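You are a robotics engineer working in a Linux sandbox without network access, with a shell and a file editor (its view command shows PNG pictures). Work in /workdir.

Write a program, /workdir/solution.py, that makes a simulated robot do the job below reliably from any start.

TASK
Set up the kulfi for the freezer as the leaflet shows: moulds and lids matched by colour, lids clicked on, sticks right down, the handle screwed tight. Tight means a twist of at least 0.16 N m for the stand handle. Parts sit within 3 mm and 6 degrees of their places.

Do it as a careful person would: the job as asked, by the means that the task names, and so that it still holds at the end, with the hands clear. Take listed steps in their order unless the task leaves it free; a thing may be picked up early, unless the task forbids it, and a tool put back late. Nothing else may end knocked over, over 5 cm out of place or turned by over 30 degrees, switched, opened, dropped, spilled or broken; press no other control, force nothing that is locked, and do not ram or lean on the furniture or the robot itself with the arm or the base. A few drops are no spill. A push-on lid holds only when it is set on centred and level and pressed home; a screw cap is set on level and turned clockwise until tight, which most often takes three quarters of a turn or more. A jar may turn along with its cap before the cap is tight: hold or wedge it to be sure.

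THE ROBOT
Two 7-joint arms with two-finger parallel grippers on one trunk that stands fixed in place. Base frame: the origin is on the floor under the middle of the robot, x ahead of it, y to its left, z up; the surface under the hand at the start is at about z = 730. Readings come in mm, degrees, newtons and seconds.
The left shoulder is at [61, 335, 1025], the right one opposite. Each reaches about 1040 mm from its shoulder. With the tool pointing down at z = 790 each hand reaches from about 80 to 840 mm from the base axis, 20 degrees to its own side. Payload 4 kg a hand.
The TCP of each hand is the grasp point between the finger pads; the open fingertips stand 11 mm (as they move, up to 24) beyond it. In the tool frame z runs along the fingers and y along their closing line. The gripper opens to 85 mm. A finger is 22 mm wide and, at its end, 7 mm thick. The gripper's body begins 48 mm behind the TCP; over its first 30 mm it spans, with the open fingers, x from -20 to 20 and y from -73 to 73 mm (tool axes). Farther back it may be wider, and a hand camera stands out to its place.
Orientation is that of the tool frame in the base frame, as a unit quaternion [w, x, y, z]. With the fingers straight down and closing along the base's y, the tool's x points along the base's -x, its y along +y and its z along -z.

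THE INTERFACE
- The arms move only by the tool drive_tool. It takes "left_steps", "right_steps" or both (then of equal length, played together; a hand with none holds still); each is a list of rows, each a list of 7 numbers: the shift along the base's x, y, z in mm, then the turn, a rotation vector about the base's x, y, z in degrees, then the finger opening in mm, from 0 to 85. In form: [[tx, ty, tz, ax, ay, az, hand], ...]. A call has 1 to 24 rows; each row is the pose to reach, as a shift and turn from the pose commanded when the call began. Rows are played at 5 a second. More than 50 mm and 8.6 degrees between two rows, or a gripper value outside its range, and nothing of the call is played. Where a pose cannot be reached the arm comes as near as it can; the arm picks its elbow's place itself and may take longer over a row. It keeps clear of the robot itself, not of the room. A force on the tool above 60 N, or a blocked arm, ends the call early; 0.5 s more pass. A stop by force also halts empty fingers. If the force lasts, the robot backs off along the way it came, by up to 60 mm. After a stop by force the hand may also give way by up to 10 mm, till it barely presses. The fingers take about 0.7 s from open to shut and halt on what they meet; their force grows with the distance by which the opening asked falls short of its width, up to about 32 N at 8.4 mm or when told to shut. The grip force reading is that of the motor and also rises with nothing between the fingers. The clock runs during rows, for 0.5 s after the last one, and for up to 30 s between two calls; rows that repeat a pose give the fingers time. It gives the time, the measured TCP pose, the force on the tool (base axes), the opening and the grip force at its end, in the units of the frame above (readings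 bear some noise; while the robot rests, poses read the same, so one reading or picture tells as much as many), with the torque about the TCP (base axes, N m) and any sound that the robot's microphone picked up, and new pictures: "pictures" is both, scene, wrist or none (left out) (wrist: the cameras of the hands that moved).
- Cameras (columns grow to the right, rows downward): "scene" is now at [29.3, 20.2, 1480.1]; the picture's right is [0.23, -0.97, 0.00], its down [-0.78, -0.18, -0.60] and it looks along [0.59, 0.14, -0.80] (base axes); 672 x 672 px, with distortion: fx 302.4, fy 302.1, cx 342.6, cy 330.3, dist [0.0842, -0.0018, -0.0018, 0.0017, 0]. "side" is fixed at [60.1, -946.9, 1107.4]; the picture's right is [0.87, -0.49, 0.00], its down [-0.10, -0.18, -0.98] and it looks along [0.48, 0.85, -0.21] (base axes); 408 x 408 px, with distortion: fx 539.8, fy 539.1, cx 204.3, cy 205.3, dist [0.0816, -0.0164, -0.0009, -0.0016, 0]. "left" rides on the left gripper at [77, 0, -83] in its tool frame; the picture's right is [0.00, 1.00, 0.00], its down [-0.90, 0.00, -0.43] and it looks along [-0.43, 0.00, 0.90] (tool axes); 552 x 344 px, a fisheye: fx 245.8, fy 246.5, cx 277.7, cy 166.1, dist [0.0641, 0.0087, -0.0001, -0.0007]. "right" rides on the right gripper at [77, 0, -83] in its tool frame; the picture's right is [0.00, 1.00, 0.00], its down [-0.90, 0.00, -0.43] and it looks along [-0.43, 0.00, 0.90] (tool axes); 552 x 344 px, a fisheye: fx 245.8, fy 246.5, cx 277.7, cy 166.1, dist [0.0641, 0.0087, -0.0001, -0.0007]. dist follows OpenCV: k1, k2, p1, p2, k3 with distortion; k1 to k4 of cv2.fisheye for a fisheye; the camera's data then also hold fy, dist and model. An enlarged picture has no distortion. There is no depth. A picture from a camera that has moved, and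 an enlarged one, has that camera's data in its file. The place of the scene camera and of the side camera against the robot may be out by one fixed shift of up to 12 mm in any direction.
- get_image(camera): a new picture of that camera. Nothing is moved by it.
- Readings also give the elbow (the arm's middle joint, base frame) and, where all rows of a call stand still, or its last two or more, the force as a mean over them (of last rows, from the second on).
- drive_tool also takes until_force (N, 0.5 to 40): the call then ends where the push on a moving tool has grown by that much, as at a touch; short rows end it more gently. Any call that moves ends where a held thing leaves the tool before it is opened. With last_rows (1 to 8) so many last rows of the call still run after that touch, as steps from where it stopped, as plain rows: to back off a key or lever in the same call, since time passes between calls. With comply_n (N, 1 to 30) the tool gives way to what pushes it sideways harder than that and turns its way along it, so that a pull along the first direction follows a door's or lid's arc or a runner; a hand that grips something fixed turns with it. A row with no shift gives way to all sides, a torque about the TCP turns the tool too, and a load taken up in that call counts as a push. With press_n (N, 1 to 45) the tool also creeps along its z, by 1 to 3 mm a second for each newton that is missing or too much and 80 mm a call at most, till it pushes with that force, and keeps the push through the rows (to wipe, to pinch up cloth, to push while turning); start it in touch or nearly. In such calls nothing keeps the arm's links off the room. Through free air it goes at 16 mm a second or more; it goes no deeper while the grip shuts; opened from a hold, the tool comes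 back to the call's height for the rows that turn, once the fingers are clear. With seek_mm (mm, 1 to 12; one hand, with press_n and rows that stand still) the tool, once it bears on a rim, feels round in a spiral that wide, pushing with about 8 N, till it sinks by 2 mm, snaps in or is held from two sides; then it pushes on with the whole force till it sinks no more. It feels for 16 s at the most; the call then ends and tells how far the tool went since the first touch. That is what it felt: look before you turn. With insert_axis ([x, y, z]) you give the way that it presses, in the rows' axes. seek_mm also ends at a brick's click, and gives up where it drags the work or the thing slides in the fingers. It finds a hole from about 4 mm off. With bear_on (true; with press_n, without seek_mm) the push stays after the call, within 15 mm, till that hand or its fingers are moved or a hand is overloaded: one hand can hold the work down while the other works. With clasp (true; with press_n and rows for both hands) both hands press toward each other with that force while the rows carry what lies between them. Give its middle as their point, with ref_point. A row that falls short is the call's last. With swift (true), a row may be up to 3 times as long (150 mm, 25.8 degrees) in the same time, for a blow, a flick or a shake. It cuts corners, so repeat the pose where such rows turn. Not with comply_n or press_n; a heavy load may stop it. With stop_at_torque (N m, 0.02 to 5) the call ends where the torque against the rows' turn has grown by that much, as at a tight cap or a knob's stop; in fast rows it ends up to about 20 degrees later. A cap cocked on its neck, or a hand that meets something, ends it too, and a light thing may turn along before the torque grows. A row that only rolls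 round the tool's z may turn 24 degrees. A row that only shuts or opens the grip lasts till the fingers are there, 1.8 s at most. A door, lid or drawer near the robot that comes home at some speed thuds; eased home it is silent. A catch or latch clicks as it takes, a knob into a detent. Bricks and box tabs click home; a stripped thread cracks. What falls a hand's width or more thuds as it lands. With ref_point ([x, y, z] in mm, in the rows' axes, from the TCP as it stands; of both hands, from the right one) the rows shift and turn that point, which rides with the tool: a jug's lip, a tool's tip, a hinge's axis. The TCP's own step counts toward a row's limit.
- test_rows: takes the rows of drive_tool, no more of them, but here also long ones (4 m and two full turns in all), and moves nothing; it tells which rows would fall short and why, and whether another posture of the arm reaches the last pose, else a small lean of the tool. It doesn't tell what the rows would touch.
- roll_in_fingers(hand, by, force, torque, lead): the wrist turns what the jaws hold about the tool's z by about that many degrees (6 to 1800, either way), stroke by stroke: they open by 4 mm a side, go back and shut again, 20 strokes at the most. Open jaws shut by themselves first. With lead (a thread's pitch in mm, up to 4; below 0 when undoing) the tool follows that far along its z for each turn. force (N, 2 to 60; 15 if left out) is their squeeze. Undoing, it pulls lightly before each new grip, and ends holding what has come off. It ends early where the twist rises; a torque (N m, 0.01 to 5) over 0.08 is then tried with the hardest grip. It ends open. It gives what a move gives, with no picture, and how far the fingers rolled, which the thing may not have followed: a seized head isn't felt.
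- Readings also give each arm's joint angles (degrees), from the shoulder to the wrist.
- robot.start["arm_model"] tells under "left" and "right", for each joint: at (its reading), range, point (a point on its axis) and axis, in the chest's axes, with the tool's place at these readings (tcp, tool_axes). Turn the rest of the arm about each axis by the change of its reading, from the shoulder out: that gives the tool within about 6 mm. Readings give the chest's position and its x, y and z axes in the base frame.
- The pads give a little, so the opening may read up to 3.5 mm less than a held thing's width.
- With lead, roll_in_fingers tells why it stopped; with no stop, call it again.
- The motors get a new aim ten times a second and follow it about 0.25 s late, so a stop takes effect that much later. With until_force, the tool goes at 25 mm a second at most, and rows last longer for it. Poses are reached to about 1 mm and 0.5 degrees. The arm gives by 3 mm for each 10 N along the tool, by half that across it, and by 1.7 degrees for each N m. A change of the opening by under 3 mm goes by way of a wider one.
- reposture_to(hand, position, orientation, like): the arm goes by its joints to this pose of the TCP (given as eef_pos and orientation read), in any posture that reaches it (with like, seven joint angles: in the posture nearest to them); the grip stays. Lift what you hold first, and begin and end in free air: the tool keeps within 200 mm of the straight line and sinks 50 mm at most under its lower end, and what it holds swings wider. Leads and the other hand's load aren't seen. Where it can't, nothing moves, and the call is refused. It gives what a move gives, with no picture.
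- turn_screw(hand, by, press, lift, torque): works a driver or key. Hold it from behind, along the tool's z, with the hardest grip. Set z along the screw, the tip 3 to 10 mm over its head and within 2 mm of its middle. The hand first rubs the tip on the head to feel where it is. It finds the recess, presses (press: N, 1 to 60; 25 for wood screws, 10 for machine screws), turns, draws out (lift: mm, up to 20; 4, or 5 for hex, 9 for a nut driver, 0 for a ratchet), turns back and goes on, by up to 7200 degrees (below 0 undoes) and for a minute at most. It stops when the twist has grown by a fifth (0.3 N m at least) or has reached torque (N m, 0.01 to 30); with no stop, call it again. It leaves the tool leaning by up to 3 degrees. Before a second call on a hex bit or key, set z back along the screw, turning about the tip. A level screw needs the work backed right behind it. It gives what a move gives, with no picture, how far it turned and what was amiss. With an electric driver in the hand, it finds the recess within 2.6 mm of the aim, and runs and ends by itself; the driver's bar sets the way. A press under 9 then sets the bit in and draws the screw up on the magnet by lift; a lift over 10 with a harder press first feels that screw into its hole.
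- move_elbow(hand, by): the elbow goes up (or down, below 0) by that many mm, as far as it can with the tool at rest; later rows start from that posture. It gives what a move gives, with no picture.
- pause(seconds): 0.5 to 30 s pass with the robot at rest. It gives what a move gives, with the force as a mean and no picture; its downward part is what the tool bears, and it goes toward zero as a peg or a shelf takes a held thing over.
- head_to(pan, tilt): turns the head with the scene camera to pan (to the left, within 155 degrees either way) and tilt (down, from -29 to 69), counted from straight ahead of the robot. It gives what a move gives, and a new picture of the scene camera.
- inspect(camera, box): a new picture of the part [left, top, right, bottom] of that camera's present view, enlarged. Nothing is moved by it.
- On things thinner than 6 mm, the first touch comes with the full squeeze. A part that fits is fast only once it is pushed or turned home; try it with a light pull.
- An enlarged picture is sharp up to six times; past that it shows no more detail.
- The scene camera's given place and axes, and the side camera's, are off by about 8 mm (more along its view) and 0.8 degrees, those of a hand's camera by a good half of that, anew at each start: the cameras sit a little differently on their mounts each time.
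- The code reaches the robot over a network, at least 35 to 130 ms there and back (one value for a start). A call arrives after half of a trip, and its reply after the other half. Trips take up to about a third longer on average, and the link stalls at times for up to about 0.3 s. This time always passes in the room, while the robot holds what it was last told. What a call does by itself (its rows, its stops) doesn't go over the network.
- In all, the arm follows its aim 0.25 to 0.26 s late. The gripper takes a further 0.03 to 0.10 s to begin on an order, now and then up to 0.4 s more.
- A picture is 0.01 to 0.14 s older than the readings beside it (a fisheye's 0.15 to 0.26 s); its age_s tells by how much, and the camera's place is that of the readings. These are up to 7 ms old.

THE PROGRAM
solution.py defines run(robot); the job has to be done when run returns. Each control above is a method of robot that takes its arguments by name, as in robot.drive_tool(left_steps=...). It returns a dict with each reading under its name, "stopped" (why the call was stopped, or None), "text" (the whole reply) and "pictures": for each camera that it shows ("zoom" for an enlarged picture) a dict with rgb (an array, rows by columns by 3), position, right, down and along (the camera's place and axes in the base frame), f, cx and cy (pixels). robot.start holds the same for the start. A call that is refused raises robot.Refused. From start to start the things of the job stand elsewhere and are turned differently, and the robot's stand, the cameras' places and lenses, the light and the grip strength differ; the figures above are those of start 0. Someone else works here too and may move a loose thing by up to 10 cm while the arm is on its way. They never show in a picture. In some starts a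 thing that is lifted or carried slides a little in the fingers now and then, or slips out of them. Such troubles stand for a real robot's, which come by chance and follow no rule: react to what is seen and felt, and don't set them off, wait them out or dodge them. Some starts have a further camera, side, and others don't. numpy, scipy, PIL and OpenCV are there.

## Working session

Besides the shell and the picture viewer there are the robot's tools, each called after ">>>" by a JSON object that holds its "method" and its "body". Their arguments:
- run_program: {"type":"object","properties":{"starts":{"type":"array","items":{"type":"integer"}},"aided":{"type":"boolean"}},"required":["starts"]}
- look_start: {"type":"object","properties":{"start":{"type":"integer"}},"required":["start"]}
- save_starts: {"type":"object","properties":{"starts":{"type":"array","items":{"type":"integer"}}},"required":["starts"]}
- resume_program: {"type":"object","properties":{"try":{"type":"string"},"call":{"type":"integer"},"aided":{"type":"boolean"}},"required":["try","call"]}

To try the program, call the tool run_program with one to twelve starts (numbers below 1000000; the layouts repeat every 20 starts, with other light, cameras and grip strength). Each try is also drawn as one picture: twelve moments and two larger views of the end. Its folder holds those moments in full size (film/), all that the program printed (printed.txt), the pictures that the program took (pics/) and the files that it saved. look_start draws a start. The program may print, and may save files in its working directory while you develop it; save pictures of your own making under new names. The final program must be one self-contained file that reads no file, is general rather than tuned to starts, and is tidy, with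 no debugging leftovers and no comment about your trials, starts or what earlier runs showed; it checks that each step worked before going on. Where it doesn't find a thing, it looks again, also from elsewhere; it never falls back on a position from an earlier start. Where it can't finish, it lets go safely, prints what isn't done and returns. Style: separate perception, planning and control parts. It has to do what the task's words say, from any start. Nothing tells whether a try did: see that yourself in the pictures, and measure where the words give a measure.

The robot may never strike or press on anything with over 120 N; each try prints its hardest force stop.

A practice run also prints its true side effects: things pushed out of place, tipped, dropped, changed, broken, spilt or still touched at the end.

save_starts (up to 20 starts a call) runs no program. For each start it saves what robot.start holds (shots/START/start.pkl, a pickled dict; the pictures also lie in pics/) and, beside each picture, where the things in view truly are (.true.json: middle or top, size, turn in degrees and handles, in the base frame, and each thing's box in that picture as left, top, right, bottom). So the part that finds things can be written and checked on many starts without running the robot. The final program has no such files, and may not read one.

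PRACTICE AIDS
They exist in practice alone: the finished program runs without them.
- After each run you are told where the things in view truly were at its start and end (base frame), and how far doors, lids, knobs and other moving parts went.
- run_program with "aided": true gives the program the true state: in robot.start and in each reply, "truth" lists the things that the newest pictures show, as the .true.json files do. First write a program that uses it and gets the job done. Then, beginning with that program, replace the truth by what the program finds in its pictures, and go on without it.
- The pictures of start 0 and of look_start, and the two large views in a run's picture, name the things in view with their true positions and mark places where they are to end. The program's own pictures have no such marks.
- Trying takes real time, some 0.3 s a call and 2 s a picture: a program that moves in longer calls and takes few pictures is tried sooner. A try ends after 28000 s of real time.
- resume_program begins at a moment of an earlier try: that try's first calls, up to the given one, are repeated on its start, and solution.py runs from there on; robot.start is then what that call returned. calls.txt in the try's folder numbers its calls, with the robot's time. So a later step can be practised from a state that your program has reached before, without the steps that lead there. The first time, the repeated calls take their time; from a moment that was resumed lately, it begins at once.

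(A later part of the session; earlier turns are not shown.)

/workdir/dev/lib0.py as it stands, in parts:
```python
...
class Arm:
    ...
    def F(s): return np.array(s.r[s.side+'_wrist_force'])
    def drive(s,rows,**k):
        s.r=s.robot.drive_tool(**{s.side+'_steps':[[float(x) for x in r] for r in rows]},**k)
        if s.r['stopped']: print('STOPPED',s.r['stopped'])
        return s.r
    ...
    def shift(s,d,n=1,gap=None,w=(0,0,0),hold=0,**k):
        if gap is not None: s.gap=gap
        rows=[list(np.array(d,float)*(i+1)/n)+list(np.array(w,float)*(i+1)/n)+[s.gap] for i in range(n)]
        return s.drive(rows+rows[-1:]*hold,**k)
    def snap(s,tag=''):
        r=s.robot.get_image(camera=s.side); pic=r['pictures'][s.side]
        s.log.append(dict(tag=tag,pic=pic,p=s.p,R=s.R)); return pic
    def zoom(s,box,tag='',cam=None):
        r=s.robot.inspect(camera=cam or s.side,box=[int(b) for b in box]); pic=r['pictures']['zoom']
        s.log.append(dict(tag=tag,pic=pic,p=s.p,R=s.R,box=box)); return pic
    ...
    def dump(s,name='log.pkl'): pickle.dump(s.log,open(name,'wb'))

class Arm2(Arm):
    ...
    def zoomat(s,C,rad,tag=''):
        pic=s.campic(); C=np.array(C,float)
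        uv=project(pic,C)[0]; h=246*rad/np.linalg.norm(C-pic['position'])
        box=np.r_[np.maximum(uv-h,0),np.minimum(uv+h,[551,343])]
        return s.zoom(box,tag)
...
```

View /workdir/dev/v/a.png

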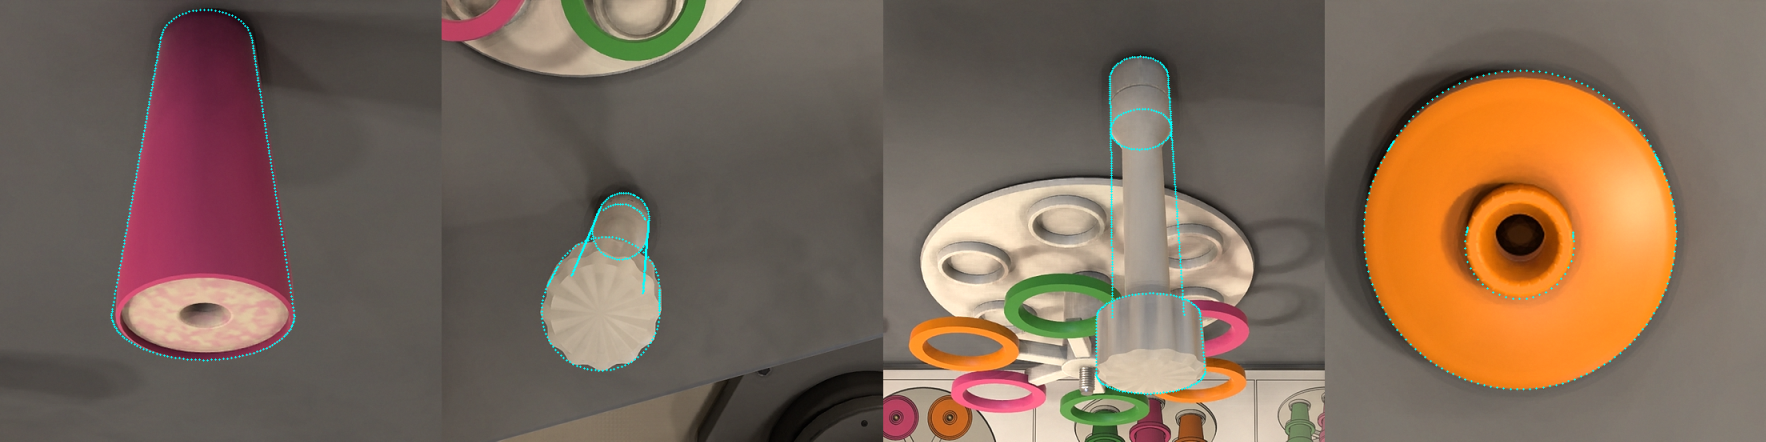

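```bash
cd /workdir; cat >> dev/lib0.py <<'EOF'

def axesR(yaw,lean,roll=0):
    return Rot.from_euler('ZYX',[yaw,-lean,roll],degrees=True).as_matrix()@np.diag([1,-1,-1.])
class Arm3(Arm2):
    def pose(s):
        y,p,r=Rot.from_matrix(s.R@np.diag([1,-1,-1.])).as_euler('ZYX',degrees=True)
        return np.r_[s.p,s.yaw+(y-s.yaw+180)%360-180,-p,r]
    def go(s,p,yaw=None,lean=None,gap=None,step=45,roll=0,**k):
        if gap is not None: s.gap=gap
        T=np.r_[p,s.yaw if yaw is None else yaw,s.lean if lean is None else lean,roll]
        for _ in range(6):
            A=s.pose(); d=T-A
            n=int(max(1,np.ceil(np.linalg.norm(d[:3])/step),np.ceil(np.linalg.norm(d[3:])/7.5)))
            way=[A+d*t for t in np.arange(1,n+1)/n][:18]
            s.drive([list(q[:3]-s.p)+list(Rot.from_matrix(axesR(*q[3:])@s.R.T).as_rotvec(degrees=True))+[s.gap] for q in way+way[-1:]],**k)
            s.yaw,s.lean=way[-1][3:5]
            if n<=18 or s.r['stopped']: break
        return s.r
    def fine(s,p,tol=.35):
        for i in range(4):
            e=np.array(p)-s.p
            if np.hypot(*e[:2])<tol and abs(e[2])<1: break
            s.shift(e,1,hold=1)
        print('   fine',i,np.round(np.array(p)-s.p,2))
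    def wait(s,t=.5): s.r=s.robot.pause(seconds=t)
    def grip(s,g,n=1): s.shift([0,0,0],n,gap=g)
    def show(s,t=''):
        r=s.r; sd=s.side
        print(t,'t',r['t'],'p',np.round(s.pose(),1).tolist(),'F',r[sd+'_wrist_force'],'T',r[sd+'_wrist_torque'],'gap',r[sd+'_finger_gap'],r[sd+'_grasp_force'])
        for l in r['text'].split('\n'):
            if not l.startswith(('t:','left_','right_','chest','head pan')) and 'joints allow' not in l: print('    >>',l)
    def truth(s,name,near):
        r=s.robot.get_image(camera='scene')
        T=[t for t in r.get('truth',[]) if name in t['name']]
        if T:
            t=min(T,key=lambda t:np.hypot(*(np.array(t['centre'][:2])-near[:2]))); print('    TRUE',{k:v for k,v in t.items() if k!='box'})
EOF
cat > solution.py <<'EOF'
import sys; sys.path.insert(0,'/workdir/dev')
from lib0 import *
def run(robot):
    L=Arm3(robot,'left')
    L.go([500,120,900],-15,0)
    for g in (85,60,48,30,0):
        L.go([490,100,765],-15,0,gap=g); L.wait(); 
        L.shift([0,0,-30],15,until_force=3); L.show('table %d'%g)
        L.go([490,100,790])
    ring=lambda k:np.array([720.5+63*np.cos(np.radians(8.6+60*k)),145.2+63*np.sin(np.radians(8.6+60*k))])
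    L.go([500,120,950],-15,15,gap=60)
    R=axesR(-15,15); h=R[:,2]
    def tcp(p,ahead): return np.array(p)-ahead*h
    g=tcp([560,368,823-10],8)
    L.go(g+[0,0,120]); L.go(g+[0,0,35]); L.go(g,step=15); L.fine(g)
    L.grip(0); L.show('grip mould'); L.go(g+[0,0,120]); L.wait(); L.show('lift'); L.snap('held'); L.zoomat(L.p+[0,0,-20],50)
    L.truth('green kulfi',L.p)
    t=tcp([*ring(0),735+78],8)
    L.go(t+[0,0,120]); L.go(t+[0,0,65]); L.fine(t+[0,0,65]); L.snap('hover')
    L.shift([0,0,-75],15,until_force=4); L.show('inserted'); L.wait(); L.show()
    L.grip(58); L.go(L.p+[0,0,100]); L.truth('green kulfi',ring(0))
    g=tcp([646,-167,736],14)
    L.go([600,-60,930],-35,15,gap=65);h=axesR(-35,15)[:,2]; g=tcp([646,-167,737],16)
    L.go(g+[0,0,160]); L.show('above lid'); L.dump()
EOF
```

```text
(no output)
```

>>> {"method": "run_program", "body": {"starts": [0], "aided": true}}

```text
start 0: the program ran to its end; ended at 69 s after 50 calls; force stops 0; side effects: none; picture: runs/006_start0/film.png
truly, at the start (base frame, mm): kulfi stand middle [721.0, 145.0, 764.0], turned 9.0 degrees; green kulfi mould middle [772.0, 306.0, 774.0], turned -155.0 degrees; kulfi stick middle [542.0, -19.0, 798.0], turned -84.0 degrees; orange kulfi mould middle [522.0, 311.0, 774.0], turned 8.0 degrees; kulfi stick middle [546.0, -55.0, 798.0], turned -84.0 degrees; pink kulfi mould middle [603.0, 582.0, 774.0], turned 21.0 degrees; kulfi stick middle [549.0, -91.0, 798.0], turned -84.0 degrees; green kulfi mould middle [560.0, 368.0, 779.0], turned -90.0 degrees; kulfi stick middle [553.0, -127.0, 798.0], turned -84.0 degrees; orange kulfi mould middle [650.0, 290.0, 779.0], turned -90.0 degrees; kulfi stick middle [556.0, -162.0, 798.0], turned -84.0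 degrees; pink kulfi mould middle [794.0, 434.0, 774.0], turned -21.0 degrees; kulfi stick middle [560.0, -198.0, 798.0], turned -84.0 degrees; green mould lid middle [646.0, -167.0, 739.0], turned -171.0 degrees; orange mould lid middle [674.0, -86.0, 739.0], turned 165.0 degrees; pink mould lid middle [776.0, -11.0, 739.0], turned -37.0 degrees
truly, at the end (base frame, mm): kulfi stand middle [721.0, 145.0, 764.0], turned 9.0 degrees; green kulfi mould middle [772.0, 306.0, 774.0], turned -155.0 degrees; kulfi stick middle [542.0, -19.0, 798.0], turned -84.0 degrees; orange kulfi mould middle [522.0, 311.0, 774.0], turned 8.0 degrees; kulfi stick middle [546.0, -55.0, 798.0], turned -84.0 degrees; pink kulfi mould middle [603.0, 582.0, 774.0], turned 21.0 degrees; kulfi stick middle [549.0, -91.0, 798.0], turned -84.0 degrees; green kulfi mould middle [782.0, 155.0, 779.0], turned -90.0 degrees; kulfi stick middle [553.0, -127.0, 798.0], turned -84.0 degrees; orange kulfi mould middle [650.0, 290.0, 779.0], turned -90.0 degrees; kulfi stick middle [556.0, -162.0, 798.0], turned -84.0 degrees; pink kulfi mould middle [794.0, 434.0, 774.0], turned -21.0 degrees; kulfi stick middle [560.0, -198.0, 798.0], turned -84.0 degrees; green mould lid middle [646.0, -167.0, 739.0], turned -171.0 degrees; orange mould lid middle [674.0, -86.0, 739.0], turned 165.0 degrees; pink mould lid middle [776.0, -11.0, 739.0], turned -37.0 degrees
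ose now lies on the row's line, as far along as the tool got
table 48 t 24.1 p [489.4, 100.5, 751.1, -15.1, -0.1, -0.1] F [0.6, 0.0, 0.4] T [0.01, 0.03, 0.01] gap 48.3 0.0
    >> stopped in row 9 (left hand): the force on the tool changed by as much as was asked; the commanded pose now lies on the row's line, as far along as the tool got
STOPPED stopped in row 7 (left hand): the force on the tool changed by as much as was asked; the commanded pose now lies on the row's line, as far along as the tool got
table 30 t 29.3 p [490.3, 99.6, 753.4, -14.8, -0.4, 0.1] F [-0.7, -0.3, 0.2] T [-0.01, -0.02, 0.04] gap 30.4 0.0
    >> stopped in row 7 (left hand): the force on the tool changed by as much as was asked; the commanded pose now lies on the row's line, as far along as the tool got
STOPPED stopped in row 7 (left hand): the force on the tool changed by as much as was asked; the commanded pose now lies on the row's line, as far along as the tool got
table 0 t 34.5 p [490.7, 99.6, 753.9, -15.2, -0.1, 0.2] F [-0.3, -0.3, 0.8] T [-0.01, 0.0, 0.02] gap 0.1 23.4
    >> stopped in row 7 (left hand): the force on the tool changed by as much as was asked; the commanded pose now lies on the row's line, as far along as the tool got
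   fine 3 [-0.7  -0.26 -0.67]
grip mould t 47.6 p [558.6, 368.7, 821.4, -15.1, 15.0, 0.0] F [0.4, 0.0, 0.2] T [0.02, 0.01, 0.01] gap 39.3 31.8
lift t 50.1 p [557.1, 368.0, 941.5, -15.1, 15.0, 0.0] F [-0.9, 0.6, -0.9] T [-0.01, -0.05, -0.03] gap 39.3 32.1
    TRUE {'name': 'green kulfi mould', 'centre': [559.0, 367.0, 899.0], 'size': [41.0, 41.0, 88.0], 'yaw': -90.0, 'tilt': 0, 'foot_top_z': [855.0, 943.0]}
   fine 3 [-0.21 -0.34 -0.67]
STOPPED stopped in row 15 (left hand): the force on the tool changed by as much as was asked; the commanded pose now lies on the row's line, as far along as the tool got
inserted t 61.9 p [781.1, 155.7, 821.3, -15.1, 15.2, 0.2] F [-0.3, 0.7, 1.0] T [0.02, 0.02, -0.01] gap 39.3 31.5
    >> stopped in row 15 (left hand): the force on the tool changed by as much as was asked; the commanded pose now lies on the row's line, as far along as the tool got
 t 63.0 p [781.1, 155.7, 821.3, -15.1, 15.2, 0.2] F [0.4, -0.7, 0.0] T [0.0, 0.02, 0.0] gap 39.3 31.1
    TRUE {'name': 'green kulfi mould', 'centre': [782.0, 155.0, 779.0], 'size': [41.0, 41.0, 88.0], 'yaw': -90.0, 'tilt': 0, 'foot_top_z': [735.0, 823.0]}
above lid t 69.4 p [641.8, -164.9, 912.2, -34.9, 14.8, 0.1] F [-0.2, 0.4, -0.3] T [-0.01, 0.0, 0.01] gap 65.6 0.0
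```

```bash
cd /workdir; grep -E "^table" runs/006_start0/printed.txt | cut -c1-70; cat > solution.py <<'EOF'
import sys; sys.path.insert(0,'/workdir/dev')
from lib0 import *
def run(robot):
    L=Arm3(robot,'left')
    ring=lambda k:np.array([720.5+63*np.cos(np.radians(8.6+60*k)),145.2+63*np.sin(np.radians(8.6+60*k))])
    h=axesR(-15,15)[:,2]
    g=np.array([673.6,-85.5,730+1.5+2.9])-21.1*h
    L.go(g+[0,0,160],-15,15,gap=62); L.go(g+[0,0,30]); L.fine(g+[0,0,30]); L.shift([0,0,-30],3,hold=1); L.show('at lid')
    L.grip(0); L.show('grip lid'); off=np.array([673.6,-85.5,730])-L.p
    L.go(g+[0,0,170]); L.wait(); L.show('lift'); L.zoom([160,100,400,340],'held lid')
    L.truth('orange mould lid',L.p)
    t=np.r_[ring(0),823]-off
    L.go(t+[0,0,80]); L.go(t+[0,0,8]); L.fine(t+[0,0,8]); L.wait(); L.zoom([160,100,400,340],'hover')
    L.shift([0,0,-20],10,until_force=3); L.show('touch'); print(L.p+off)
    for i in range(8):
        L.shift([0,0,-1.5],1,hold=2); L.show('push'); 
        if L.F[2]>30: break
    L.truth('orange mould lid',L.p)
    L.grip(60); L.go(L.p+[0,0,100]); L.truth('orange mould lid',L.p); L.wait(); L.zoomat([*ring(0),825],45)
    h=axesR(-15,15)[:,2]
    g=np.array([542,-19,860-16])-22*h
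    L.go(g+[0,0,80],gap=24); L.wait(); L.zoomat([542,-19,800],70); L.go(g+[0,0,25]); L.fine(g+[0,0,25]); L.shift([0,0,-25],3,hold=1); L.show('at stick')
    L.grip(0); L.show('grip stick'); L.go(g+[0,0,30],step=10); L.go(g+[0,0,150]); L.wait(); L.show('lift'); L.truth('stick',L.p); L.snap(); L.zoom([220,100,340,260])
    L.dump()
EOF
```

```text
table 85 t 12.6 p [490.2, 100.3, 740.8, -15.1, 0.1, -0.1] F [-0.3, -0.
table 60 t 18.6 p [489.4, 100.8, 748.9, -15.1, -0.1, -0.0] F [0.3, -0.
table 48 t 24.1 p [489.4, 100.5, 751.1, -15.1, -0.1, -0.1] F [0.6, 0.0
table 30 t 29.3 p [490.3, 99.6, 753.4, -14.8, -0.4, 0.1] F [-0.7, -0.3
table 0 t 34.5 p [490.7, 99.6, 753.9, -15.2, -0.1, 0.2] F [-0.3, -0.3,
```

>>> {"method": "resume_program", "body": {"try": "runs/006_start0", "call": 50, "aided": true}}

```text
start 0: the program crashed; ended at 104 s after 31 calls; force stops 0; side effects: none; picture: runs/007_start0/film.png
truly, at the start (base frame, mm): kulfi stand middle [721.0, 145.0, 764.0], turned 9.0 degrees; green kulfi mould middle [772.0, 306.0, 774.0], turned -155.0 degrees; kulfi stick middle [542.0, -19.0, 798.0], turned -84.0 degrees; orange kulfi mould middle [522.0, 311.0, 774.0], turned 8.0 degrees; kulfi stick middle [546.0, -55.0, 798.0], turned -84.0 degrees; pink kulfi mould middle [603.0, 582.0, 774.0], turned 21.0 degrees; kulfi stick middle [549.0, -91.0, 798.0], turned -84.0 degrees; green kulfi mould middle [560.0, 368.0, 779.0], turned -90.0 degrees; kulfi stick middle [553.0, -127.0, 798.0], turned -84.0 degrees; orange kulfi mould middle [650.0, 290.0, 779.0], turned -90.0 degrees; kulfi stick middle [556.0, -162.0, 798.0], turned -84.0 degrees; pink kulfi mould middle [794.0, 434.0, 774.0], turned -21.0 degrees; kulfi stick middle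 [560.0, -198.0, 798.0], turned -84.0 degrees; green mould lid middle [646.0, -167.0, 739.0], turned -171.0 degrees; orange mould lid middle [674.0, -86.0, 739.0], turned 165.0 degrees; pink mould lid middle [776.0, -11.0, 739.0], turned -37.0 degrees
truly, at the end (base frame, mm): kulfi stand middle [721.0, 145.0, 764.0], turned 9.0 degrees; green kulfi mould middle [772.0, 306.0, 774.0], turned -155.0 degrees; kulfi stick middle [542.0, -19.0, 798.0], turned -84.0 degrees; orange kulfi mould middle [522.0, 311.0, 774.0], turned 8.0 degrees; kulfi stick middle [546.0, -55.0, 798.0], turned -84.0 degrees; pink kulfi mould middle [603.0, 582.0, 774.0], turned 21.0 degrees; kulfi stick middle [549.0, -91.0, 798.0], turned -84.0 degrees; green kulfi mould middle [783.0, 155.0, 779.0], turned -90.0 degrees; kulfi stick middle [553.0, -127.0, 798.0], turned -84.0 degrees; orange kulfi mould middle [650.0, 290.0, 779.0], turned -90.0 degrees; kulfi stick middle [556.0, -162.0, 798.0], turned -84.0 degrees; pink kulfi mould middle [794.0, 434.0, 774.0], turned -21.0 degrees; kulfi stick middle [560.0, -198.0, 798.0], turned -84.0 degrees; green mould lid middle [646.0, -167.0, 739.0], turned -171.0 degrees; orange mould lid middle [783.0, 154.0, 822.0], turned 165.0 degrees; pink mould lid middle [776.0, -11.0, 739.0], turned -37.0 degrees
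48.0, 19.0], 'yaw': 165.0, 'tilt': 1, 'foot_top_z': [898.0, 918.0]}
   fine 3 [0.39 0.22 0.2 ]
STOPPED stopped in row 7 (left hand): the force on the tool changed by as much as was asked; the commanded pose now lies on the row's line, as far along as the tool got
touch t 90.1 p [776.6, 155.7, 848.1, -14.7, 14.9, 0.2] F [-0.8, 1.1, 0.5] T [0.01, 0.03, 0.01] gap 48.2 31.8
    >> stopped in row 7 (left hand): the force on the tool changed by as much as was asked; the commanded pose now lies on the row's line, as far along as the tool got
[782.5 154.  822.3]
push t 91.3 p [776.4, 155.8, 847.9, -14.9, 14.9, 0.3] F [-1.0, -0.3, 1.7] T [0.01, 0.03, 0.01] gap 48.2 31.5
push t 92.5 p [776.2, 155.9, 847.6, -14.9, 14.9, 0.3] F [-0.2, 0.2, 3.1] T [0.01, 0.06, -0.01] gap 48.2 31.5
push t 93.7 p [776.5, 156.1, 847.1, -14.9, 15.0, 0.3] F [-1.5, 0.3, 3.2] T [0.05, 0.06, -0.03] gap 48.2 31.9
push t 94.9 p [776.4, 155.7, 841.8, -14.9, 14.9, 0.2] F [-0.3, -0.3, 0.0] T [0.0, -0.02, -0.05] gap 48.2 31.1
push t 96.1 p [776.5, 155.6, 840.3, -14.9, 14.9, 0.2] F [-0.6, -0.7, -0.3] T [0.0, 0.0, 0.0] gap 48.2 31.9
push t 97.3 p [776.5, 155.6, 839.3, -14.9, 14.9, 0.2] F [0.1, 0.2, 0.2] T [0.01, -0.02, 0.0] gap 48.2 32.1
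push t 98.5 p [776.8, 155.5, 838.9, -14.9, 15.2, 0.2] F [-1.0, -0.7, 2.4] T [-0.05, -0.04, 0.03] gap 48.2 31.7
push t 99.7 p [777.5, 155.2, 838.8, -14.9, 15.3, 0.1] F [-0.5, -0.5, 3.3] T [-0.06, -0.12, -0.03] gap 48.2 31.6
    TRUE {'name': 'orange mould lid', 'centre': [784.0, 153.0, 823.0], 'size': [48.0, 48.0, 19.0], 'yaw': 165.0, 'tilt': 1, 'foot_top_z': [812.0, 833.0]}
    TRUE {'name': 'orange mould lid', 'centre': [783.0, 154.0, 822.0], 'size': [48.0, 48.0, 19.0], 'yaw': 165.0, 'tilt': 0, 'foot_top_z': [813.0, 832.0]}
Traceback (most recent call last):
  File "solution.py", line 19, in run
    L.grip(60); L.go(L.p+[0,0,100]); L.truth('orange mould lid',L.p); L.wait(); L.zoomat([*ring(0),825],45)
                                                                                ~~~~~~~~^^^^^^^^^^^^^^^^^^^
  File "/workdir/dev/lib0.py", line 85, in zoomat
    pic=s.campic(); C=np.array(C,float)
  File "/workdir/dev/lib0.py", line 82, in campic
    R=s.R; c=s.robot.start['pictures'][s.side]
             ~~~~~~~~~~~~~~~~~~~~~~~~~^^^^^^^^
KeyError: 'left'
```

```bash
cd /workdir; tail -12 runs/007_start0/calls.txt; head -8 runs/007_start0/printed.txt | cut -c1-200; sed -i "s/c=s.robot.start\['pictures'\]\[s.side\]/c=dict(f=245.8,fy=246.5,cx=277.7,cy=166.1,dist=[0.0641,0.0087,-0.0001,-0.0007],model='fisheye')/" dev/lib0.py; python3 - <<'EOF'
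import sys; sys.path.insert(0,'/workdir/dev')
import cv2,glob,numpy as np
fs=sorted(glob.glob('/workdir/runs/006_start0/pics/0[1-9]*_left.png')+glob.glob('/workdir/runs/006_start0/pics/*_zoom.png'))+sorted(glob.glob('/workdir/runs/007_start0/pics/*_zoom.png'))
print(fs)
ims=[cv2.imread(f) for f in fs]
cv2.imwrite('/workdir/dev/v/a.png',np.hstack([cv2.resize(i,(i.shape[1]*344//i.shape[0],344)) for i in ims]))
EOF
```

```text
70 92.5 s drive_tool
71 93.7 s drive_tool
72 94.9 s drive_tool
73 96.1 s drive_tool
74 97.3 s drive_tool
75 98.5 s drive_tool
76 99.7 s drive_tool
77 99.8 s get_image
78 100.9 s drive_tool
79 102.3 s drive_tool
80 102.4 s get_image
81 103.5 s pause
   fine 1 [0.12 0.31 0.08]
at lid t 74.7 p [667.8, -83.8, 755.9, -15.2, 14.9, -0.1] F [-0.1, -0.3, 0.2] T [0.02, -0.02, -0.01] gap 62.3 0.0
grip lid t 76.5 p [667.7, -83.8, 755.8, -15.2, 14.9, -0.1] F [-0.9, 0.4, 0.4] T [-0.02, 0.0, -0.05] gap 48.2 31.8
lift t 79.3 p [668.4, -84.9, 924.0, -14.8, 15.0, 0.2] F [0.3, 0.2, -0.4] T [-0.01, -0.02, 0.02] gap 48.2 31.6
    TRUE {'name': 'orange mould lid', 'centre': [675.0, -87.0, 908.0], 'size': [48.0, 48.0, 19.0], 'yaw': 165.0, 'tilt': 1, 'foot_top_z': [898.0, 918.0]}
   fine 3 [0.39 0.22 0.2 ]
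STOPPED stopped in row 7 (left hand): the force on the tool changed by as much as was asked; the commanded pose now lies on the row's line, as far along as the tool got
touch t 90.1 p [776.6, 155.7, 848.1, -14.7, 14.9, 0.2] F [-0.8, 1.1, 0.5] T [0.01, 0.03, 0.01] gap 48.2 31.8
['/workdir/runs/006_start0/pics/042_left.png', '/workdir/runs/006_start0/pics/043_zoom.png', '/workdir/runs/006_start0/pics/052_left.png', '/workdir/runs/007_start0/pics/072_zoom.png', '/workdir/runs/007_start0/pics/082_zoom.png']
```

View /workdir/dev/v/a.png

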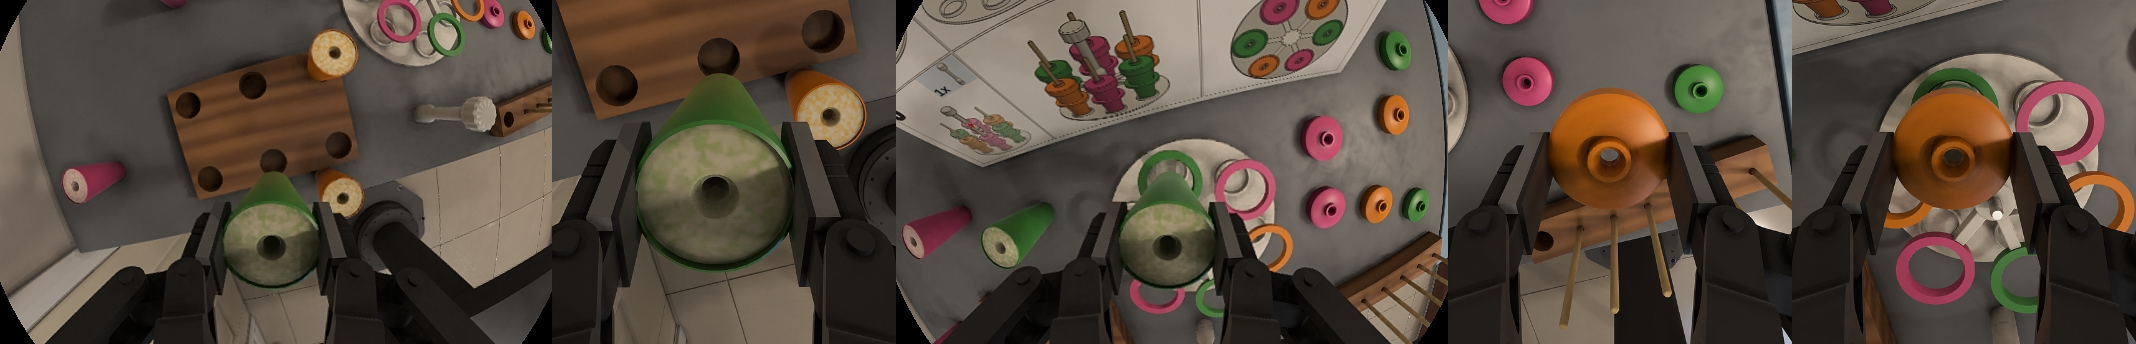

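```bash
cd /workdir; sed -i "s/        if s.r\['stopped'\]: print('STOPPED',s.r\['stopped'\])/        pass/; s/print('    >>',l)/print('    >>',l.replace('the commanded pose now lies on the row\\\\'s line, as far along as the tool got','')[:200])/" dev/lib0.py; cat > solution.py <<'EOF'
import sys; sys.path.insert(0,'/workdir/dev')
from lib0 import *
def run(robot):
    L=Arm3(robot,'left'); L.gap=0
    ring=lambda k:np.array([720.5+63*np.cos(np.radians(8.6+60*k)),145.2+63*np.sin(np.radians(8.6+60*k))])
    for i in range(8):
        L.shift([0,0,-1.],1,hold=2); L.show('push'); 
        if L.F[2]>30: break
    L.truth('orange mould lid',L.p)
    L.grip(60); L.go(L.p+[0,0,100]); L.truth('orange mould lid',L.p); L.wait(); L.zoomat([*ring(0),825],45)
    h=axesR(-15,15)[:,2]
    g=np.array([542,-19,860-16])-22*h
    L.go(g+[0,0,80],gap=24); L.wait(); L.zoomat([542,-19,800],70); L.go(g+[0,0,25]); L.fine(g+[0,0,25]); L.shift([0,0,-25],3,hold=1); L.show('at stick')
    L.grip(0); L.show('grip stick'); L.go(g+[0,0,30],step=10); L.go(g+[0,0,150]); L.wait(); L.show('lift'); L.truth('stick',L.p); L.zoom([220,100,340,260])
    L.dump()
EOF
```

```text
(no output)
```

>>> {"method": "resume_program", "body": {"try": "runs/007_start0", "call": 77, "aided": true}}

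```text
start 0: the program ran to its end; ended at 129 s after 29 calls; force stops 0; side effects: kulfi stick0 is still touched; picture: runs/008_start0/film.png
truly, at the start (base frame, mm): kulfi stand middle [721.0, 145.0, 764.0], turned 9.0 degrees; green kulfi mould middle [772.0, 306.0, 774.0], turned -155.0 degrees; kulfi stick middle [542.0, -19.0, 798.0], turned -84.0 degrees; orange kulfi mould middle [522.0, 311.0, 774.0], turned 8.0 degrees; kulfi stick middle [546.0, -55.0, 798.0], turned -84.0 degrees; pink kulfi mould middle [603.0, 582.0, 774.0], turned 21.0 degrees; kulfi stick middle [549.0, -91.0, 798.0], turned -84.0 degrees; green kulfi mould middle [560.0, 368.0, 779.0], turned -90.0 degrees; kulfi stick middle [553.0, -127.0, 798.0], turned -84.0 degrees; orange kulfi mould middle [650.0, 290.0, 779.0], turned -90.0 degrees; kulfi stick middle [556.0, -162.0, 798.0], turned -84.0 degrees; pink kulfi mould middle [794.0, 434.0, 774.0], turned -21.0 degrees; kulfi stick middle [560.0, -198.0, 798.0], turned -84.0 degrees; green mould lid middle [646.0, -167.0, 739.0], turned -171.0 degrees; orange mould lid middle [674.0, -86.0, 739.0], turned 165.0 degrees; pink mould lid middle [776.0, -11.0, 739.0], turned -37.0 degrees
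truly, at the end (base frame, mm): kulfi stand middle [721.0, 145.0, 764.0], turned 9.0 degrees; green kulfi mould middle [772.0, 306.0, 774.0], turned -155.0 degrees; kulfi stick middle [542.0, -19.0, 948.0], turned -85.0 degrees; orange kulfi mould middle [522.0, 311.0, 774.0], turned 8.0 degrees; kulfi stick middle [546.0, -55.0, 798.0], turned -84.0 degrees; pink kulfi mould middle [603.0, 582.0, 774.0], turned 21.0 degrees; kulfi stick middle [549.0, -91.0, 798.0], turned -84.0 degrees; green kulfi mould middle [783.0, 155.0, 779.0], turned -90.0 degrees; kulfi stick middle [553.0, -127.0, 798.0], turned -84.0 degrees; orange kulfi mould middle [650.0, 290.0, 779.0], turned -90.0 degrees; kulfi stick middle [556.0, -162.0, 798.0], turned -84.0 degrees; pink kulfi mould middle [794.0, 434.0, 774.0], turned -21.0 degrees; kulfi stick middle [560.0, -198.0, 798.0], turned -84.0 degrees; green mould lid middle [646.0, -167.0, 739.0], turned -171.0 degrees; orange mould lid middle [783.0, 154.0, 822.0], turned 165.0 degrees; pink mould lid middle [776.0, -11.0, 739.0], turned -37.0 degrees
push t 101.1 p [777.2, 155.3, 838.7, -14.9, 15.4, 0.2] F [0.3, -0.9, 4.6] T [-0.06, -0.07, -0.02] gap 48.0 31.6
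push t 102.3 p [777.2, 155.3, 838.7, -14.9, 15.4, 0.2] F [0.9, -0.7, 4.8] T [-0.06, -0.08, 0.02] gap 48.0 31.7
push t 103.5 p [777.3, 155.0, 838.7, -14.8, 15.3, 0.4] F [0.5, 1.2, 6.9] T [-0.01, -0.06, 0.01] gap 48.0 31.7
push t 104.7 p [777.3, 155.2, 838.6, -14.9, 15.4, 0.2] F [-0.1, 0.5, 6.7] T [-0.07, -0.06, 0.0] gap 48.0 31.1
push t 105.9 p [777.3, 155.2, 838.6, -14.9, 15.4, 0.2] F [-0.3, -0.3, 7.7] T [-0.07, -0.05, 0.0] gap 48.0 31.6
push t 107.1 p [777.4, 155.2, 838.6, -14.9, 15.5, 0.2] F [-1.2, 0.3, 9.6] T [-0.06, 0.01, -0.03] gap 48.0 32.0
push t 108.3 p [777.6, 155.2, 838.6, -14.9, 15.5, 0.2] F [-1.9, -0.1, 11.4] T [-0.05, 0.05, 0.01] gap 48.0 32.1
push t 109.5 p [778.0, 155.1, 838.6, -14.9, 15.5, 0.2] F [-1.5, 0.1, 10.8] T [-0.04, 0.0, -0.01] gap 48.0 31.6
    TRUE {'name': 'orange mould lid', 'centre': [785.0, 153.0, 823.0], 'size': [48.0, 48.0, 19.0], 'yaw': 165.0, 'tilt': 1, 'foot_top_z': [812.0, 833.0]}
    TRUE {'name': 'orange mould lid', 'centre': [783.0, 154.0, 822.0], 'size': [48.0, 48.0, 19.0], 'yaw': 165.0, 'tilt': 0, 'foot_top_z': [813.0, 832.0]}
   fine 3 [ 0.    0.67 -0.05]
at stick t 123.9 p [536.8, -17.9, 865.0, -14.8, 15.5, 0.1] F [-1.0, 0.5, -0.2] T [0.03, -0.01, -0.01] gap 24.1 0.1
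grip stick t 125.1 p [536.8, -17.9, 864.9, -14.8, 15.5, 0.1] F [0.2, -0.1, -0.4] T [0.02, 0.0, -0.01] gap 5.6 29.5
lift t 129.2 p [536.8, -17.6, 1015.1, -14.9, 15.0, -0.2] F [-0.2, 0.2, 0.2] T [0.0, -0.02, 0.01] gap 5.6 29.9
    TRUE {'name': 'kulfi stick', 'centre': [542.0, -19.0, 948.0], 'size': [6.0, 6.0, 125.0], 'yaw': -85.0, 'tilt': 3, 'foot_top_z': [885.0, 1011.0]}
```

```bash
cd /workdir; cat > solution.py <<'EOF'
import sys; sys.path.insert(0,'/workdir/dev')
from lib0 import *
def run(robot):
    L=Arm3(robot,'left'); L.gap=0
    ring=lambda k:np.array([720.5+63*np.cos(np.radians(8.6+60*k)),145.2+63*np.sin(np.radians(8.6+60*k))])
    L.shift([-1.5,0.5,0],1)
    for f in (10,15,20,25,30,40):
        L.shift([0,0,0],8,press_n=f,insert_axis=[0,0,-1]); L.show('press %d'%f); 
    print(L.r['text'])
    L.truth('orange mould lid',L.p)
    L.shift([0,0,8],4,hold=2); L.show('pull'); L.truth('green kulfi',L.p)
    L.shift([0,0,-12],6,until_force=3); L.show('down')
    L.grip(60); L.go(L.p+[0,0,100]); L.truth('orange mould lid',L.p)
EOF
```

```text
(no output)
```

>>> {"method": "resume_program", "body": {"try": "runs/007_start0", "call": 77, "aided": true}}

```text
start 0: the program ran to its end; ended at 120 s after 14 calls; force stops 0; side effects: none; picture: runs/009_start0/film.png
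truly, at the start (base frame, mm): kulfi stand middle [721.0, 145.0, 764.0], turned 9.0 degrees; green kulfi mould middle [772.0, 306.0, 774.0], turned -155.0 degrees; kulfi stick middle [542.0, -19.0, 798.0], turned -84.0 degrees; orange kulfi mould middle [522.0, 311.0, 774.0], turned 8.0 degrees; kulfi stick middle [546.0, -55.0, 798.0], turned -84.0 degrees; pink kulfi mould middle [603.0, 582.0, 774.0], turned 21.0 degrees; kulfi stick middle [549.0, -91.0, 798.0], turned -84.0 degrees; green kulfi mould middle [560.0, 368.0, 779.0], turned -90.0 degrees; kulfi stick middle [553.0, -127.0, 798.0], turned -84.0 degrees; orange kulfi mould middle [650.0, 290.0, 779.0], turned -90.0 degrees; kulfi stick middle [556.0, -162.0, 798.0], turned -84.0 degrees; pink kulfi mould middle [794.0, 434.0, 774.0], turned -21.0 degrees; kulfi stick middle [560.0, -198.0, 798.0], turned -84.0 degrees; green mould lid middle [646.0, -167.0, 739.0], turned -171.0 degrees; orange mould lid middle [674.0, -86.0, 739.0], turned 165.0 degrees; pink mould lid middle [776.0, -11.0, 739.0], turned -37.0 degrees
truly, at the end (base frame, mm): kulfi stand middle [722.0, 145.0, 764.0], turned 8.0 degrees; green kulfi mould middle [772.0, 306.0, 774.0], turned -155.0 degrees; kulfi stick middle [542.0, -19.0, 798.0], turned -84.0 degrees; orange kulfi mould middle [522.0, 311.0, 774.0], turned 8.0 degrees; kulfi stick middle [546.0, -55.0, 798.0], turned -84.0 degrees; pink kulfi mould middle [603.0, 582.0, 774.0], turned 21.0 degrees; kulfi stick middle [549.0, -91.0, 798.0], turned -84.0 degrees; green kulfi mould middle [785.0, 154.0, 779.0], turned -90.0 degrees; kulfi stick middle [553.0, -127.0, 798.0], turned -84.0 degrees; orange kulfi mould middle [650.0, 290.0, 779.0], turned -90.0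 degrees; kulfi stick middle [556.0, -162.0, 798.0], turned -84.0 degrees; pink kulfi mould middle [794.0, 434.0, 774.0], turned -21.0 degrees; kulfi stick middle [560.0, -198.0, 798.0], turned -84.0 degrees; green mould lid middle [646.0, -167.0, 739.0], turned -171.0 degrees; orange mould lid middle [785.0, 154.0, 822.0], turned 166.0 degrees; pink mould lid middle [776.0, -11.0, 739.0], turned -37.0 degrees
press 10 t 102.9 p [776.4, 155.4, 838.5, -14.8, 15.5, 0.1] F [-0.3, -0.2, 10.3] T [-0.07, 0.0, 0.02] gap 48.0 31.7
press 15 t 105.1 p [777.8, 155.3, 838.6, -15.0, 15.5, -0.0] F [-1.6, 0.6, 15.6] T [-0.07, -0.01, -0.01] gap 48.0 31.8
press 20 t 107.3 p [778.5, 155.2, 838.5, -14.9, 16.0, -0.0] F [-2.5, 1.1, 19.5] T [-0.09, -0.11, 0.01] gap 48.0 31.4
press 25 t 109.5 p [779.5, 155.3, 833.8, -14.9, 16.2, 0.1] F [-3.3, 1.5, 22.6] T [-0.01, -0.11, 0.02] gap 48.0 32.1
press 30 t 111.7 p [780.6, 154.9, 817.5, -14.9, 16.3, 0.2] F [-1.9, 1.3, 22.8] T [0.0, -0.11, -0.01] gap 47.6 31.3
press 40 t 113.9 p [781.3, 155.2, 808.0, -14.9, 16.5, 0.2] F [-10.5, 2.2, 40.1] T [0.09, 0.16, 0.01] gap 47.6 29.8
t: 113.9
left_eef_pos: [781.3, 155.2, 808.0]
left_orientation: [0.017, 0.981, -0.128, 0.142]
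left_wrist_force: [-10.5, 2.2, 40.1]
left_mean force: [-6.89, 2.05, 33.73]
left_wrist_torque: [0.09, 0.16, 0.01]
left_finger_gap: 47.6
left_grasp_force: 29.8
left_joint angles: [17.5, 60.9, 10.6, 53.1, -12.3, 50.4, 7.8]
left_elbow: [413.4, 222.8, 1227.1]
right_eef_pos: [483.4, -246.3, 1031.8]
right_orientation: [0.001, 0.001, 1.0, 0.0]
right_wrist_force: [0.1, 0.0, 0.0]
right_mean force: [0.1, 0.01, -0.11]
right_wrist_torque: [0.02, 0.03, 0.01]
right_finger_gap: 85.1
right_grasp_force: 0.0
right_joint angles: [-30.2, 33.1, -69.1, 86.1, 31.0, 82.1, 139.9]
right_elbow: [249.6, -450.1, 1380.1]
left joints allow a turn about the tool's z of: [190.0, -200.0]
chest position: [-1.2, -0.2, 1024.9]
chest axes: [[1.0, 0.0, 0.0013], [0.0, 1.0, 0.0001], [-0.0013, -0.0001, 1.0]]
head pan, tilt: [13.3, 53.0]
    TRUE {'name': 'orange mould lid', 'centre': [785.0, 154.0, 822.0], 'size': [48.0, 48.0, 19.0], 'yaw': 166.0, 'tilt': 0, 'foot_top_z': [813.0, 832.0]}
pull t 115.8 p [781.5, 155.0, 808.0, -14.9, 16.5, 0.3] F [-6.0, 1.8, 30.9] T [0.07, -0.03, 0.0] gap 47.6 30.0
    TRUE {'name': 'green kulfi mould', 'centre': [785.0, 154.0, 779.0], 'size': [41.0, 41.0, 88.0], 'yaw': -90.0, 'tilt': 0, 'foot_top_z': [735.0, 823.0]}
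down t 117.2 p [781.3, 155.2, 808.3, -15.0, 16.4, 0.2] F [-2.1, 0.7, 3.3] T [0.01, 0.06, -0.02] gap 47.0 29.5
    >> stopped in row 3 (left hand): the force on the tool changed by as much as was asked; 
    TRUE {'name': 'orange mould lid', 'centre': [785.0, 154.0, 822.0], 'size': [48.0, 48.0, 19.0], 'yaw': 166.0, 'tilt': 0, 'foot_top_z': [813.0, 832.0]}
```

```bash
cd /workdir; cat > solution.py <<'EOF'
import sys; sys.path.insert(0,'/workdir/dev')
from lib0 import *
def run(robot):
    L=Arm3(robot,'left'); L.gap=0
    K=set(robot.start)
    def extra(): print({k:L.r[k] for k in L.r if k not in K})
    L.shift([0,0,-20],10,until_force=3); L.show('touch'); extra()
    for i in range(3):
        L.shift([0,0,-4],2,hold=2); L.show('push'); extra()
    L.shift([0,0,20],4,hold=2); L.show('pull'); L.truth('green kulfi',L.p); L.truth('orange mould lid',L.p)
    L.shift([0,0,-30],10,until_force=14); L.show('down'); extra()
    L.shift([0,0,20],4,hold=2); L.show('pull'); L.truth('green kulfi',L.p); L.truth('orange mould lid',L.p)
    L.shift([0,0,-30],10,until_force=3); L.show('down'); extra()
    L.grip(60); L.go(L.p+[0,0,40]); L.truth('orange mould lid',L.p)
    h=axesR(-15,15)[:,2]
    g=np.array([783,154,832+3])-24*h
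    L.go(g+[0,0,8],gap=10); L.shift([0,0,-20],10,until_force=3); L.show('touch'); extra()
    for f in (15,25,35,45):
        L.shift([0,0,0],8,press_n=f,insert_axis=[0,0,-1]); L.show('press %d'%f); extra()
    L.go(g+[0,0,60]); L.truth('orange mould lid',L.p)
EOF
grep -n "" runs/007_start0/calls.txt | sed -n 64,70p
```

```text
64:64 85.9 s drive_tool
65:65 86.9 s drive_tool
66:66 88.0 s pause
67:67 88.1 s inspect
68:68 90.1 s drive_tool
69:69 91.3 s drive_tool
70:70 92.5 s drive_tool
```

>>> {"method": "resume_program", "body": {"try": "runs/007_start0", "call": 67, "aided": true}}

```text
start 0: the program ran to its end; ended at 120 s after 23 calls; force stops 0; side effects: none; picture: runs/010_start0/film.png
truly, at the start (base frame, mm): kulfi stand middle [721.0, 145.0, 764.0], turned 9.0 degrees; green kulfi mould middle [772.0, 306.0, 774.0], turned -155.0 degrees; kulfi stick middle [542.0, -19.0, 798.0], turned -84.0 degrees; orange kulfi mould middle [522.0, 311.0, 774.0], turned 8.0 degrees; kulfi stick middle [546.0, -55.0, 798.0], turned -84.0 degrees; pink kulfi mould middle [603.0, 582.0, 774.0], turned 21.0 degrees; kulfi stick middle [549.0, -91.0, 798.0], turned -84.0 degrees; green kulfi mould middle [560.0, 368.0, 779.0], turned -90.0 degrees; kulfi stick middle [553.0, -127.0, 798.0], turned -84.0 degrees; orange kulfi mould middle [650.0, 290.0, 779.0], turned -90.0 degrees; kulfi stick middle [556.0, -162.0, 798.0], turned -84.0 degrees; pink kulfi mould middle [794.0, 434.0, 774.0], turned -21.0 degrees; kulfi stick middle [560.0, -198.0, 798.0], turned -84.0 degrees; green mould lid middle [646.0, -167.0, 739.0], turned -171.0 degrees; orange mould lid middle [674.0, -86.0, 739.0], turned 165.0 degrees; pink mould lid middle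 [776.0, -11.0, 739.0], turned -37.0 degrees
truly, at the end (base frame, mm): kulfi stand middle [723.0, 147.0, 764.0], turned 7.0 degrees; green kulfi mould middle [772.0, 306.0, 774.0], turned -155.0 degrees; kulfi stick middle [542.0, -19.0, 798.0], turned -84.0 degrees; orange kulfi mould middle [522.0, 311.0, 774.0], turned 8.0 degrees; kulfi stick middle [546.0, -55.0, 798.0], turned -84.0 degrees; pink kulfi mould middle [603.0, 582.0, 774.0], turned 21.0 degrees; kulfi stick middle [549.0, -91.0, 798.0], turned -84.0 degrees; green kulfi mould middle [784.0, 155.0, 779.0], turned -89.0 degrees; kulfi stick middle [553.0, -127.0, 798.0], turned -84.0 degrees; orange kulfi mould middle [650.0, 290.0, 779.0], turned -90.0 degrees; kulfi stick middle [556.0, -162.0, 798.0], turned -84.0 degrees; pink kulfi mould middle [794.0, 434.0, 774.0], turned -21.0 degrees; kulfi stick middle [560.0, -198.0, 798.0], turned -84.0 degrees; green mould lid middle [646.0, -167.0, 739.0], turned -171.0 degrees; orange mould lid middle [784.0, 155.0, 823.0], turned 167.0 degrees; pink mould lid middle [776.0, -11.0, 739.0], turned -37.0 degrees
 [831.0, 853.0]}
down t 103.7 p [777.3, 155.5, 839.0, -14.8, 14.8, -0.0] F [0.1, 0.0, 0.9] T [0.01, -0.06, 0.02] gap 48.1 31.8
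    >> stopped in row 9 (left hand): the force on the tool changed by as much as was asked; 
{"left joints allow a turn about the tool's z of": [190.0, -200.0], 'stopped in row 9 (left hand)': "the force on the tool changed by as much as was asked; the commanded pose now lies on the row's line, as far along as the tool got"}
    TRUE {'name': 'orange mould lid', 'centre': [783.0, 154.0, 822.0], 'size': [48.0, 48.0, 19.0], 'yaw': 164.0, 'tilt': 0, 'foot_top_z': [813.0, 832.0]}
touch t 109.9 p [776.9, 155.8, 856.2, -14.8, 14.8, 0.1] F [-0.2, -0.8, 0.8] T [0.02, -0.03, -0.03] gap 10.2 0.0
    >> stopped in row 8 (left hand): the force on the tool changed by as much as was asked; 
{"left joints allow a turn about the tool's z of": [190.0, -200.0], 'stopped in row 8 (left hand)': "the force on the tool changed by as much as was asked; the commanded pose now lies on the row's line, as far along as the tool got"}
press 15 t 112.1 p [778.7, 154.9, 855.6, -14.9, 16.0, -0.0] F [-1.8, 0.0, 14.7] T [-0.06, 0.03, -0.02] gap 11.1 1.3
{'left_mean force': [-1.68, 0.72, 11.86], 'right_mean force': [0.02, -0.02, 0.08], "left joints allow a turn about the tool's z of": [190.0, -200.0]}
press 25 t 114.3 p [779.9, 155.0, 855.5, -14.8, 16.5, 0.0] F [-6.2, 1.9, 25.0] T [-0.04, 0.06, 0.0] gap 11.6 2.7
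{'left_mean force': [-5.69, 1.53, 22.96], 'right_mean force': [0.05, -0.04, 0.18], "left joints allow a turn about the tool's z of": [190.0, -200.0]}
press 35 t 116.5 p [780.6, 154.9, 855.3, -14.8, 16.9, 0.1] F [-10.5, 3.4, 34.9] T [0.01, 0.12, 0.01] gap 11.8 3.2
{'left_mean force': [-9.05, 2.64, 33.0], 'right_mean force': [0.12, 0.08, -0.13], "left joints allow a turn about the tool's z of": [190.0, -200.0]}
press 45 t 119.2 p [783.2, 155.0, 856.4, -14.8, 17.7, 0.1] F [-1.8, 0.6, 2.8] T [0.01, 0.12, -0.02] gap 11.3 2.3
    >> stops so far: 1
    >> stopped in row 8 (left hand): the arm was blocked; the commanded pose is now the measured one
{'left_mean force': [-11.22, 3.61, 42.82], 'right_mean force': [0.09, -0.01, -0.08], "left joints allow a turn about the tool's z of": [190.0, -200.0], 'stops so far': 1, 'stopped in row 8 (left hand)': 'the arm was blocked; the commanded pose is now the measured one'}
    TRUE {'name': 'orange mould lid', 'centre': [784.0, 155.0, 823.0], 'size': [48.0, 48.0, 19.0], 'yaw': 167.0, 'tilt': 0, 'foot_top_z': [813.0, 832.0]}
```

```bash
cd /workdir; head -22 runs/010_start0/printed.txt | cut -c1-260
```

```text
touch t 90.1 p [776.7, 155.9, 848.0, -14.7, 14.9, 0.2] F [-0.4, -0.4, 0.4] T [-0.01, 0.04, 0.01] gap 48.1 31.4
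    >> stopped in row 7 (left hand): the force on the tool changed by as much as was asked; 
{"left joints allow a turn about the tool's z of": [190.0, -200.0], 'stopped in row 7 (left hand)': "the force on the tool changed by as much as was asked; the commanded pose now lies on the row's line, as far along as the tool got"}
push t 91.5 p [776.9, 155.8, 847.3, -14.9, 15.0, 0.3] F [-0.8, 0.7, 4.2] T [0.03, 0.07, 0.02] gap 48.1 31.7
{'left_mean force': [-1.16, 0.64, 3.78], 'right_mean force': [0.33, 0.15, 0.02], "left joints allow a turn about the tool's z of": [190.0, -200.0]}
push t 92.9 p [776.5, 155.8, 839.7, -14.7, 14.9, 0.2] F [-0.4, 0.3, -0.1] T [-0.01, 0.01, 0.02] gap 48.1 31.9
{'left_mean force': [0.04, -0.04, 0.58], 'right_mean force': [0.03, -0.36, 0.06], "left joints allow a turn about the tool's z of": [190.0, -200.0]}
push t 94.3 p [777.4, 155.3, 839.5, -14.8, 15.1, -0.0] F [0.0, -0.2, 3.5] T [-0.02, -0.08, -0.01] gap 48.1 31.0
{'left_mean force': [-0.01, 0.2, 3.12], 'right_mean force': [0.04, -0.5, 0.2], "left joints allow a turn about the tool's z of": [190.0, -200.0]}
pull t 96.2 p [776.5, 155.5, 856.1, -14.8, 14.7, -0.1] F [-0.2, 0.1, 0.1] T [0.02, -0.01, 0.02] gap 48.1 31.8
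    TRUE {'name': 'green kulfi mould', 'centre': [783.0, 155.0, 779.0], 'size': [41.0, 41.0, 88.0], 'yaw': -90.0, 'tilt': 0, 'foot_top_z': [735.0, 823.0]}
    TRUE {'name': 'orange mould lid', 'centre': [783.0, 154.0, 840.0], 'size': [48.0, 48.0, 19.0], 'yaw': 165.0, 'tilt': 4, 'foot_top_z': [829.0, 851.0]}
down t 99.3 p [778.0, 155.8, 839.0, -14.9, 15.2, 0.2] F [-0.1, 0.1, 2.2] T [0.0, -0.04, -0.02] gap 48.1 31.8
    >> stopped in row 10 (left hand): the force on the tool changed by as much as was asked; 
{"left joints allow a turn about the tool's z of": [190.0, -200.0], 'stopped in row 10 (left hand)': "the force on the tool changed by as much as was asked; the commanded pose now lies on the row's line, as far along as the tool got"}
pull t 101.2 p [776.2, 155.9, 857.9, -14.8, 14.7, -0.1] F [-0.6, -0.1, 0.2] T [0.02, -0.01, -0.02] gap 48.1 31.7
    TRUE {'name': 'green kulfi mould', 'centre': [783.0, 155.0, 779.0], 'size': [41.0, 41.0, 88.0], 'yaw': -90.0, 'tilt': 0, 'foot_top_z': [735.0, 823.0]}
    TRUE {'name': 'orange mould lid', 'centre': [783.0, 154.0, 842.0], 'size': [48.0, 48.0, 19.0], 'yaw': 166.0, 'tilt': 3, 'foot_top_z': [831.0, 853.0]}
down t 103.7 p [777.3, 155.5, 839.0, -14.8, 14.8, -0.0] F [0.1, 0.0, 0.9] T [0.01, -0.06, 0.02] gap 48.1 31.8
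    >> stopped in row 9 (left hand): the force on the tool changed by as much as was asked; 
{"left joints allow a turn about the tool's z of": [190.0, -200.0], 'stopped in row 9 (left hand)': "the force on the tool changed by as much as was asked; the commanded pose now lies on the row's line, as far along as the tool got"}
    TRUE {'name': 'orange mould lid', 'centre': [783.0, 154.0, 822.0], 'size': [48.0, 48.0, 19.0], 'yaw': 164.0, 'tilt': 0, 'foot_top_z': [813.0, 832.0]}
```

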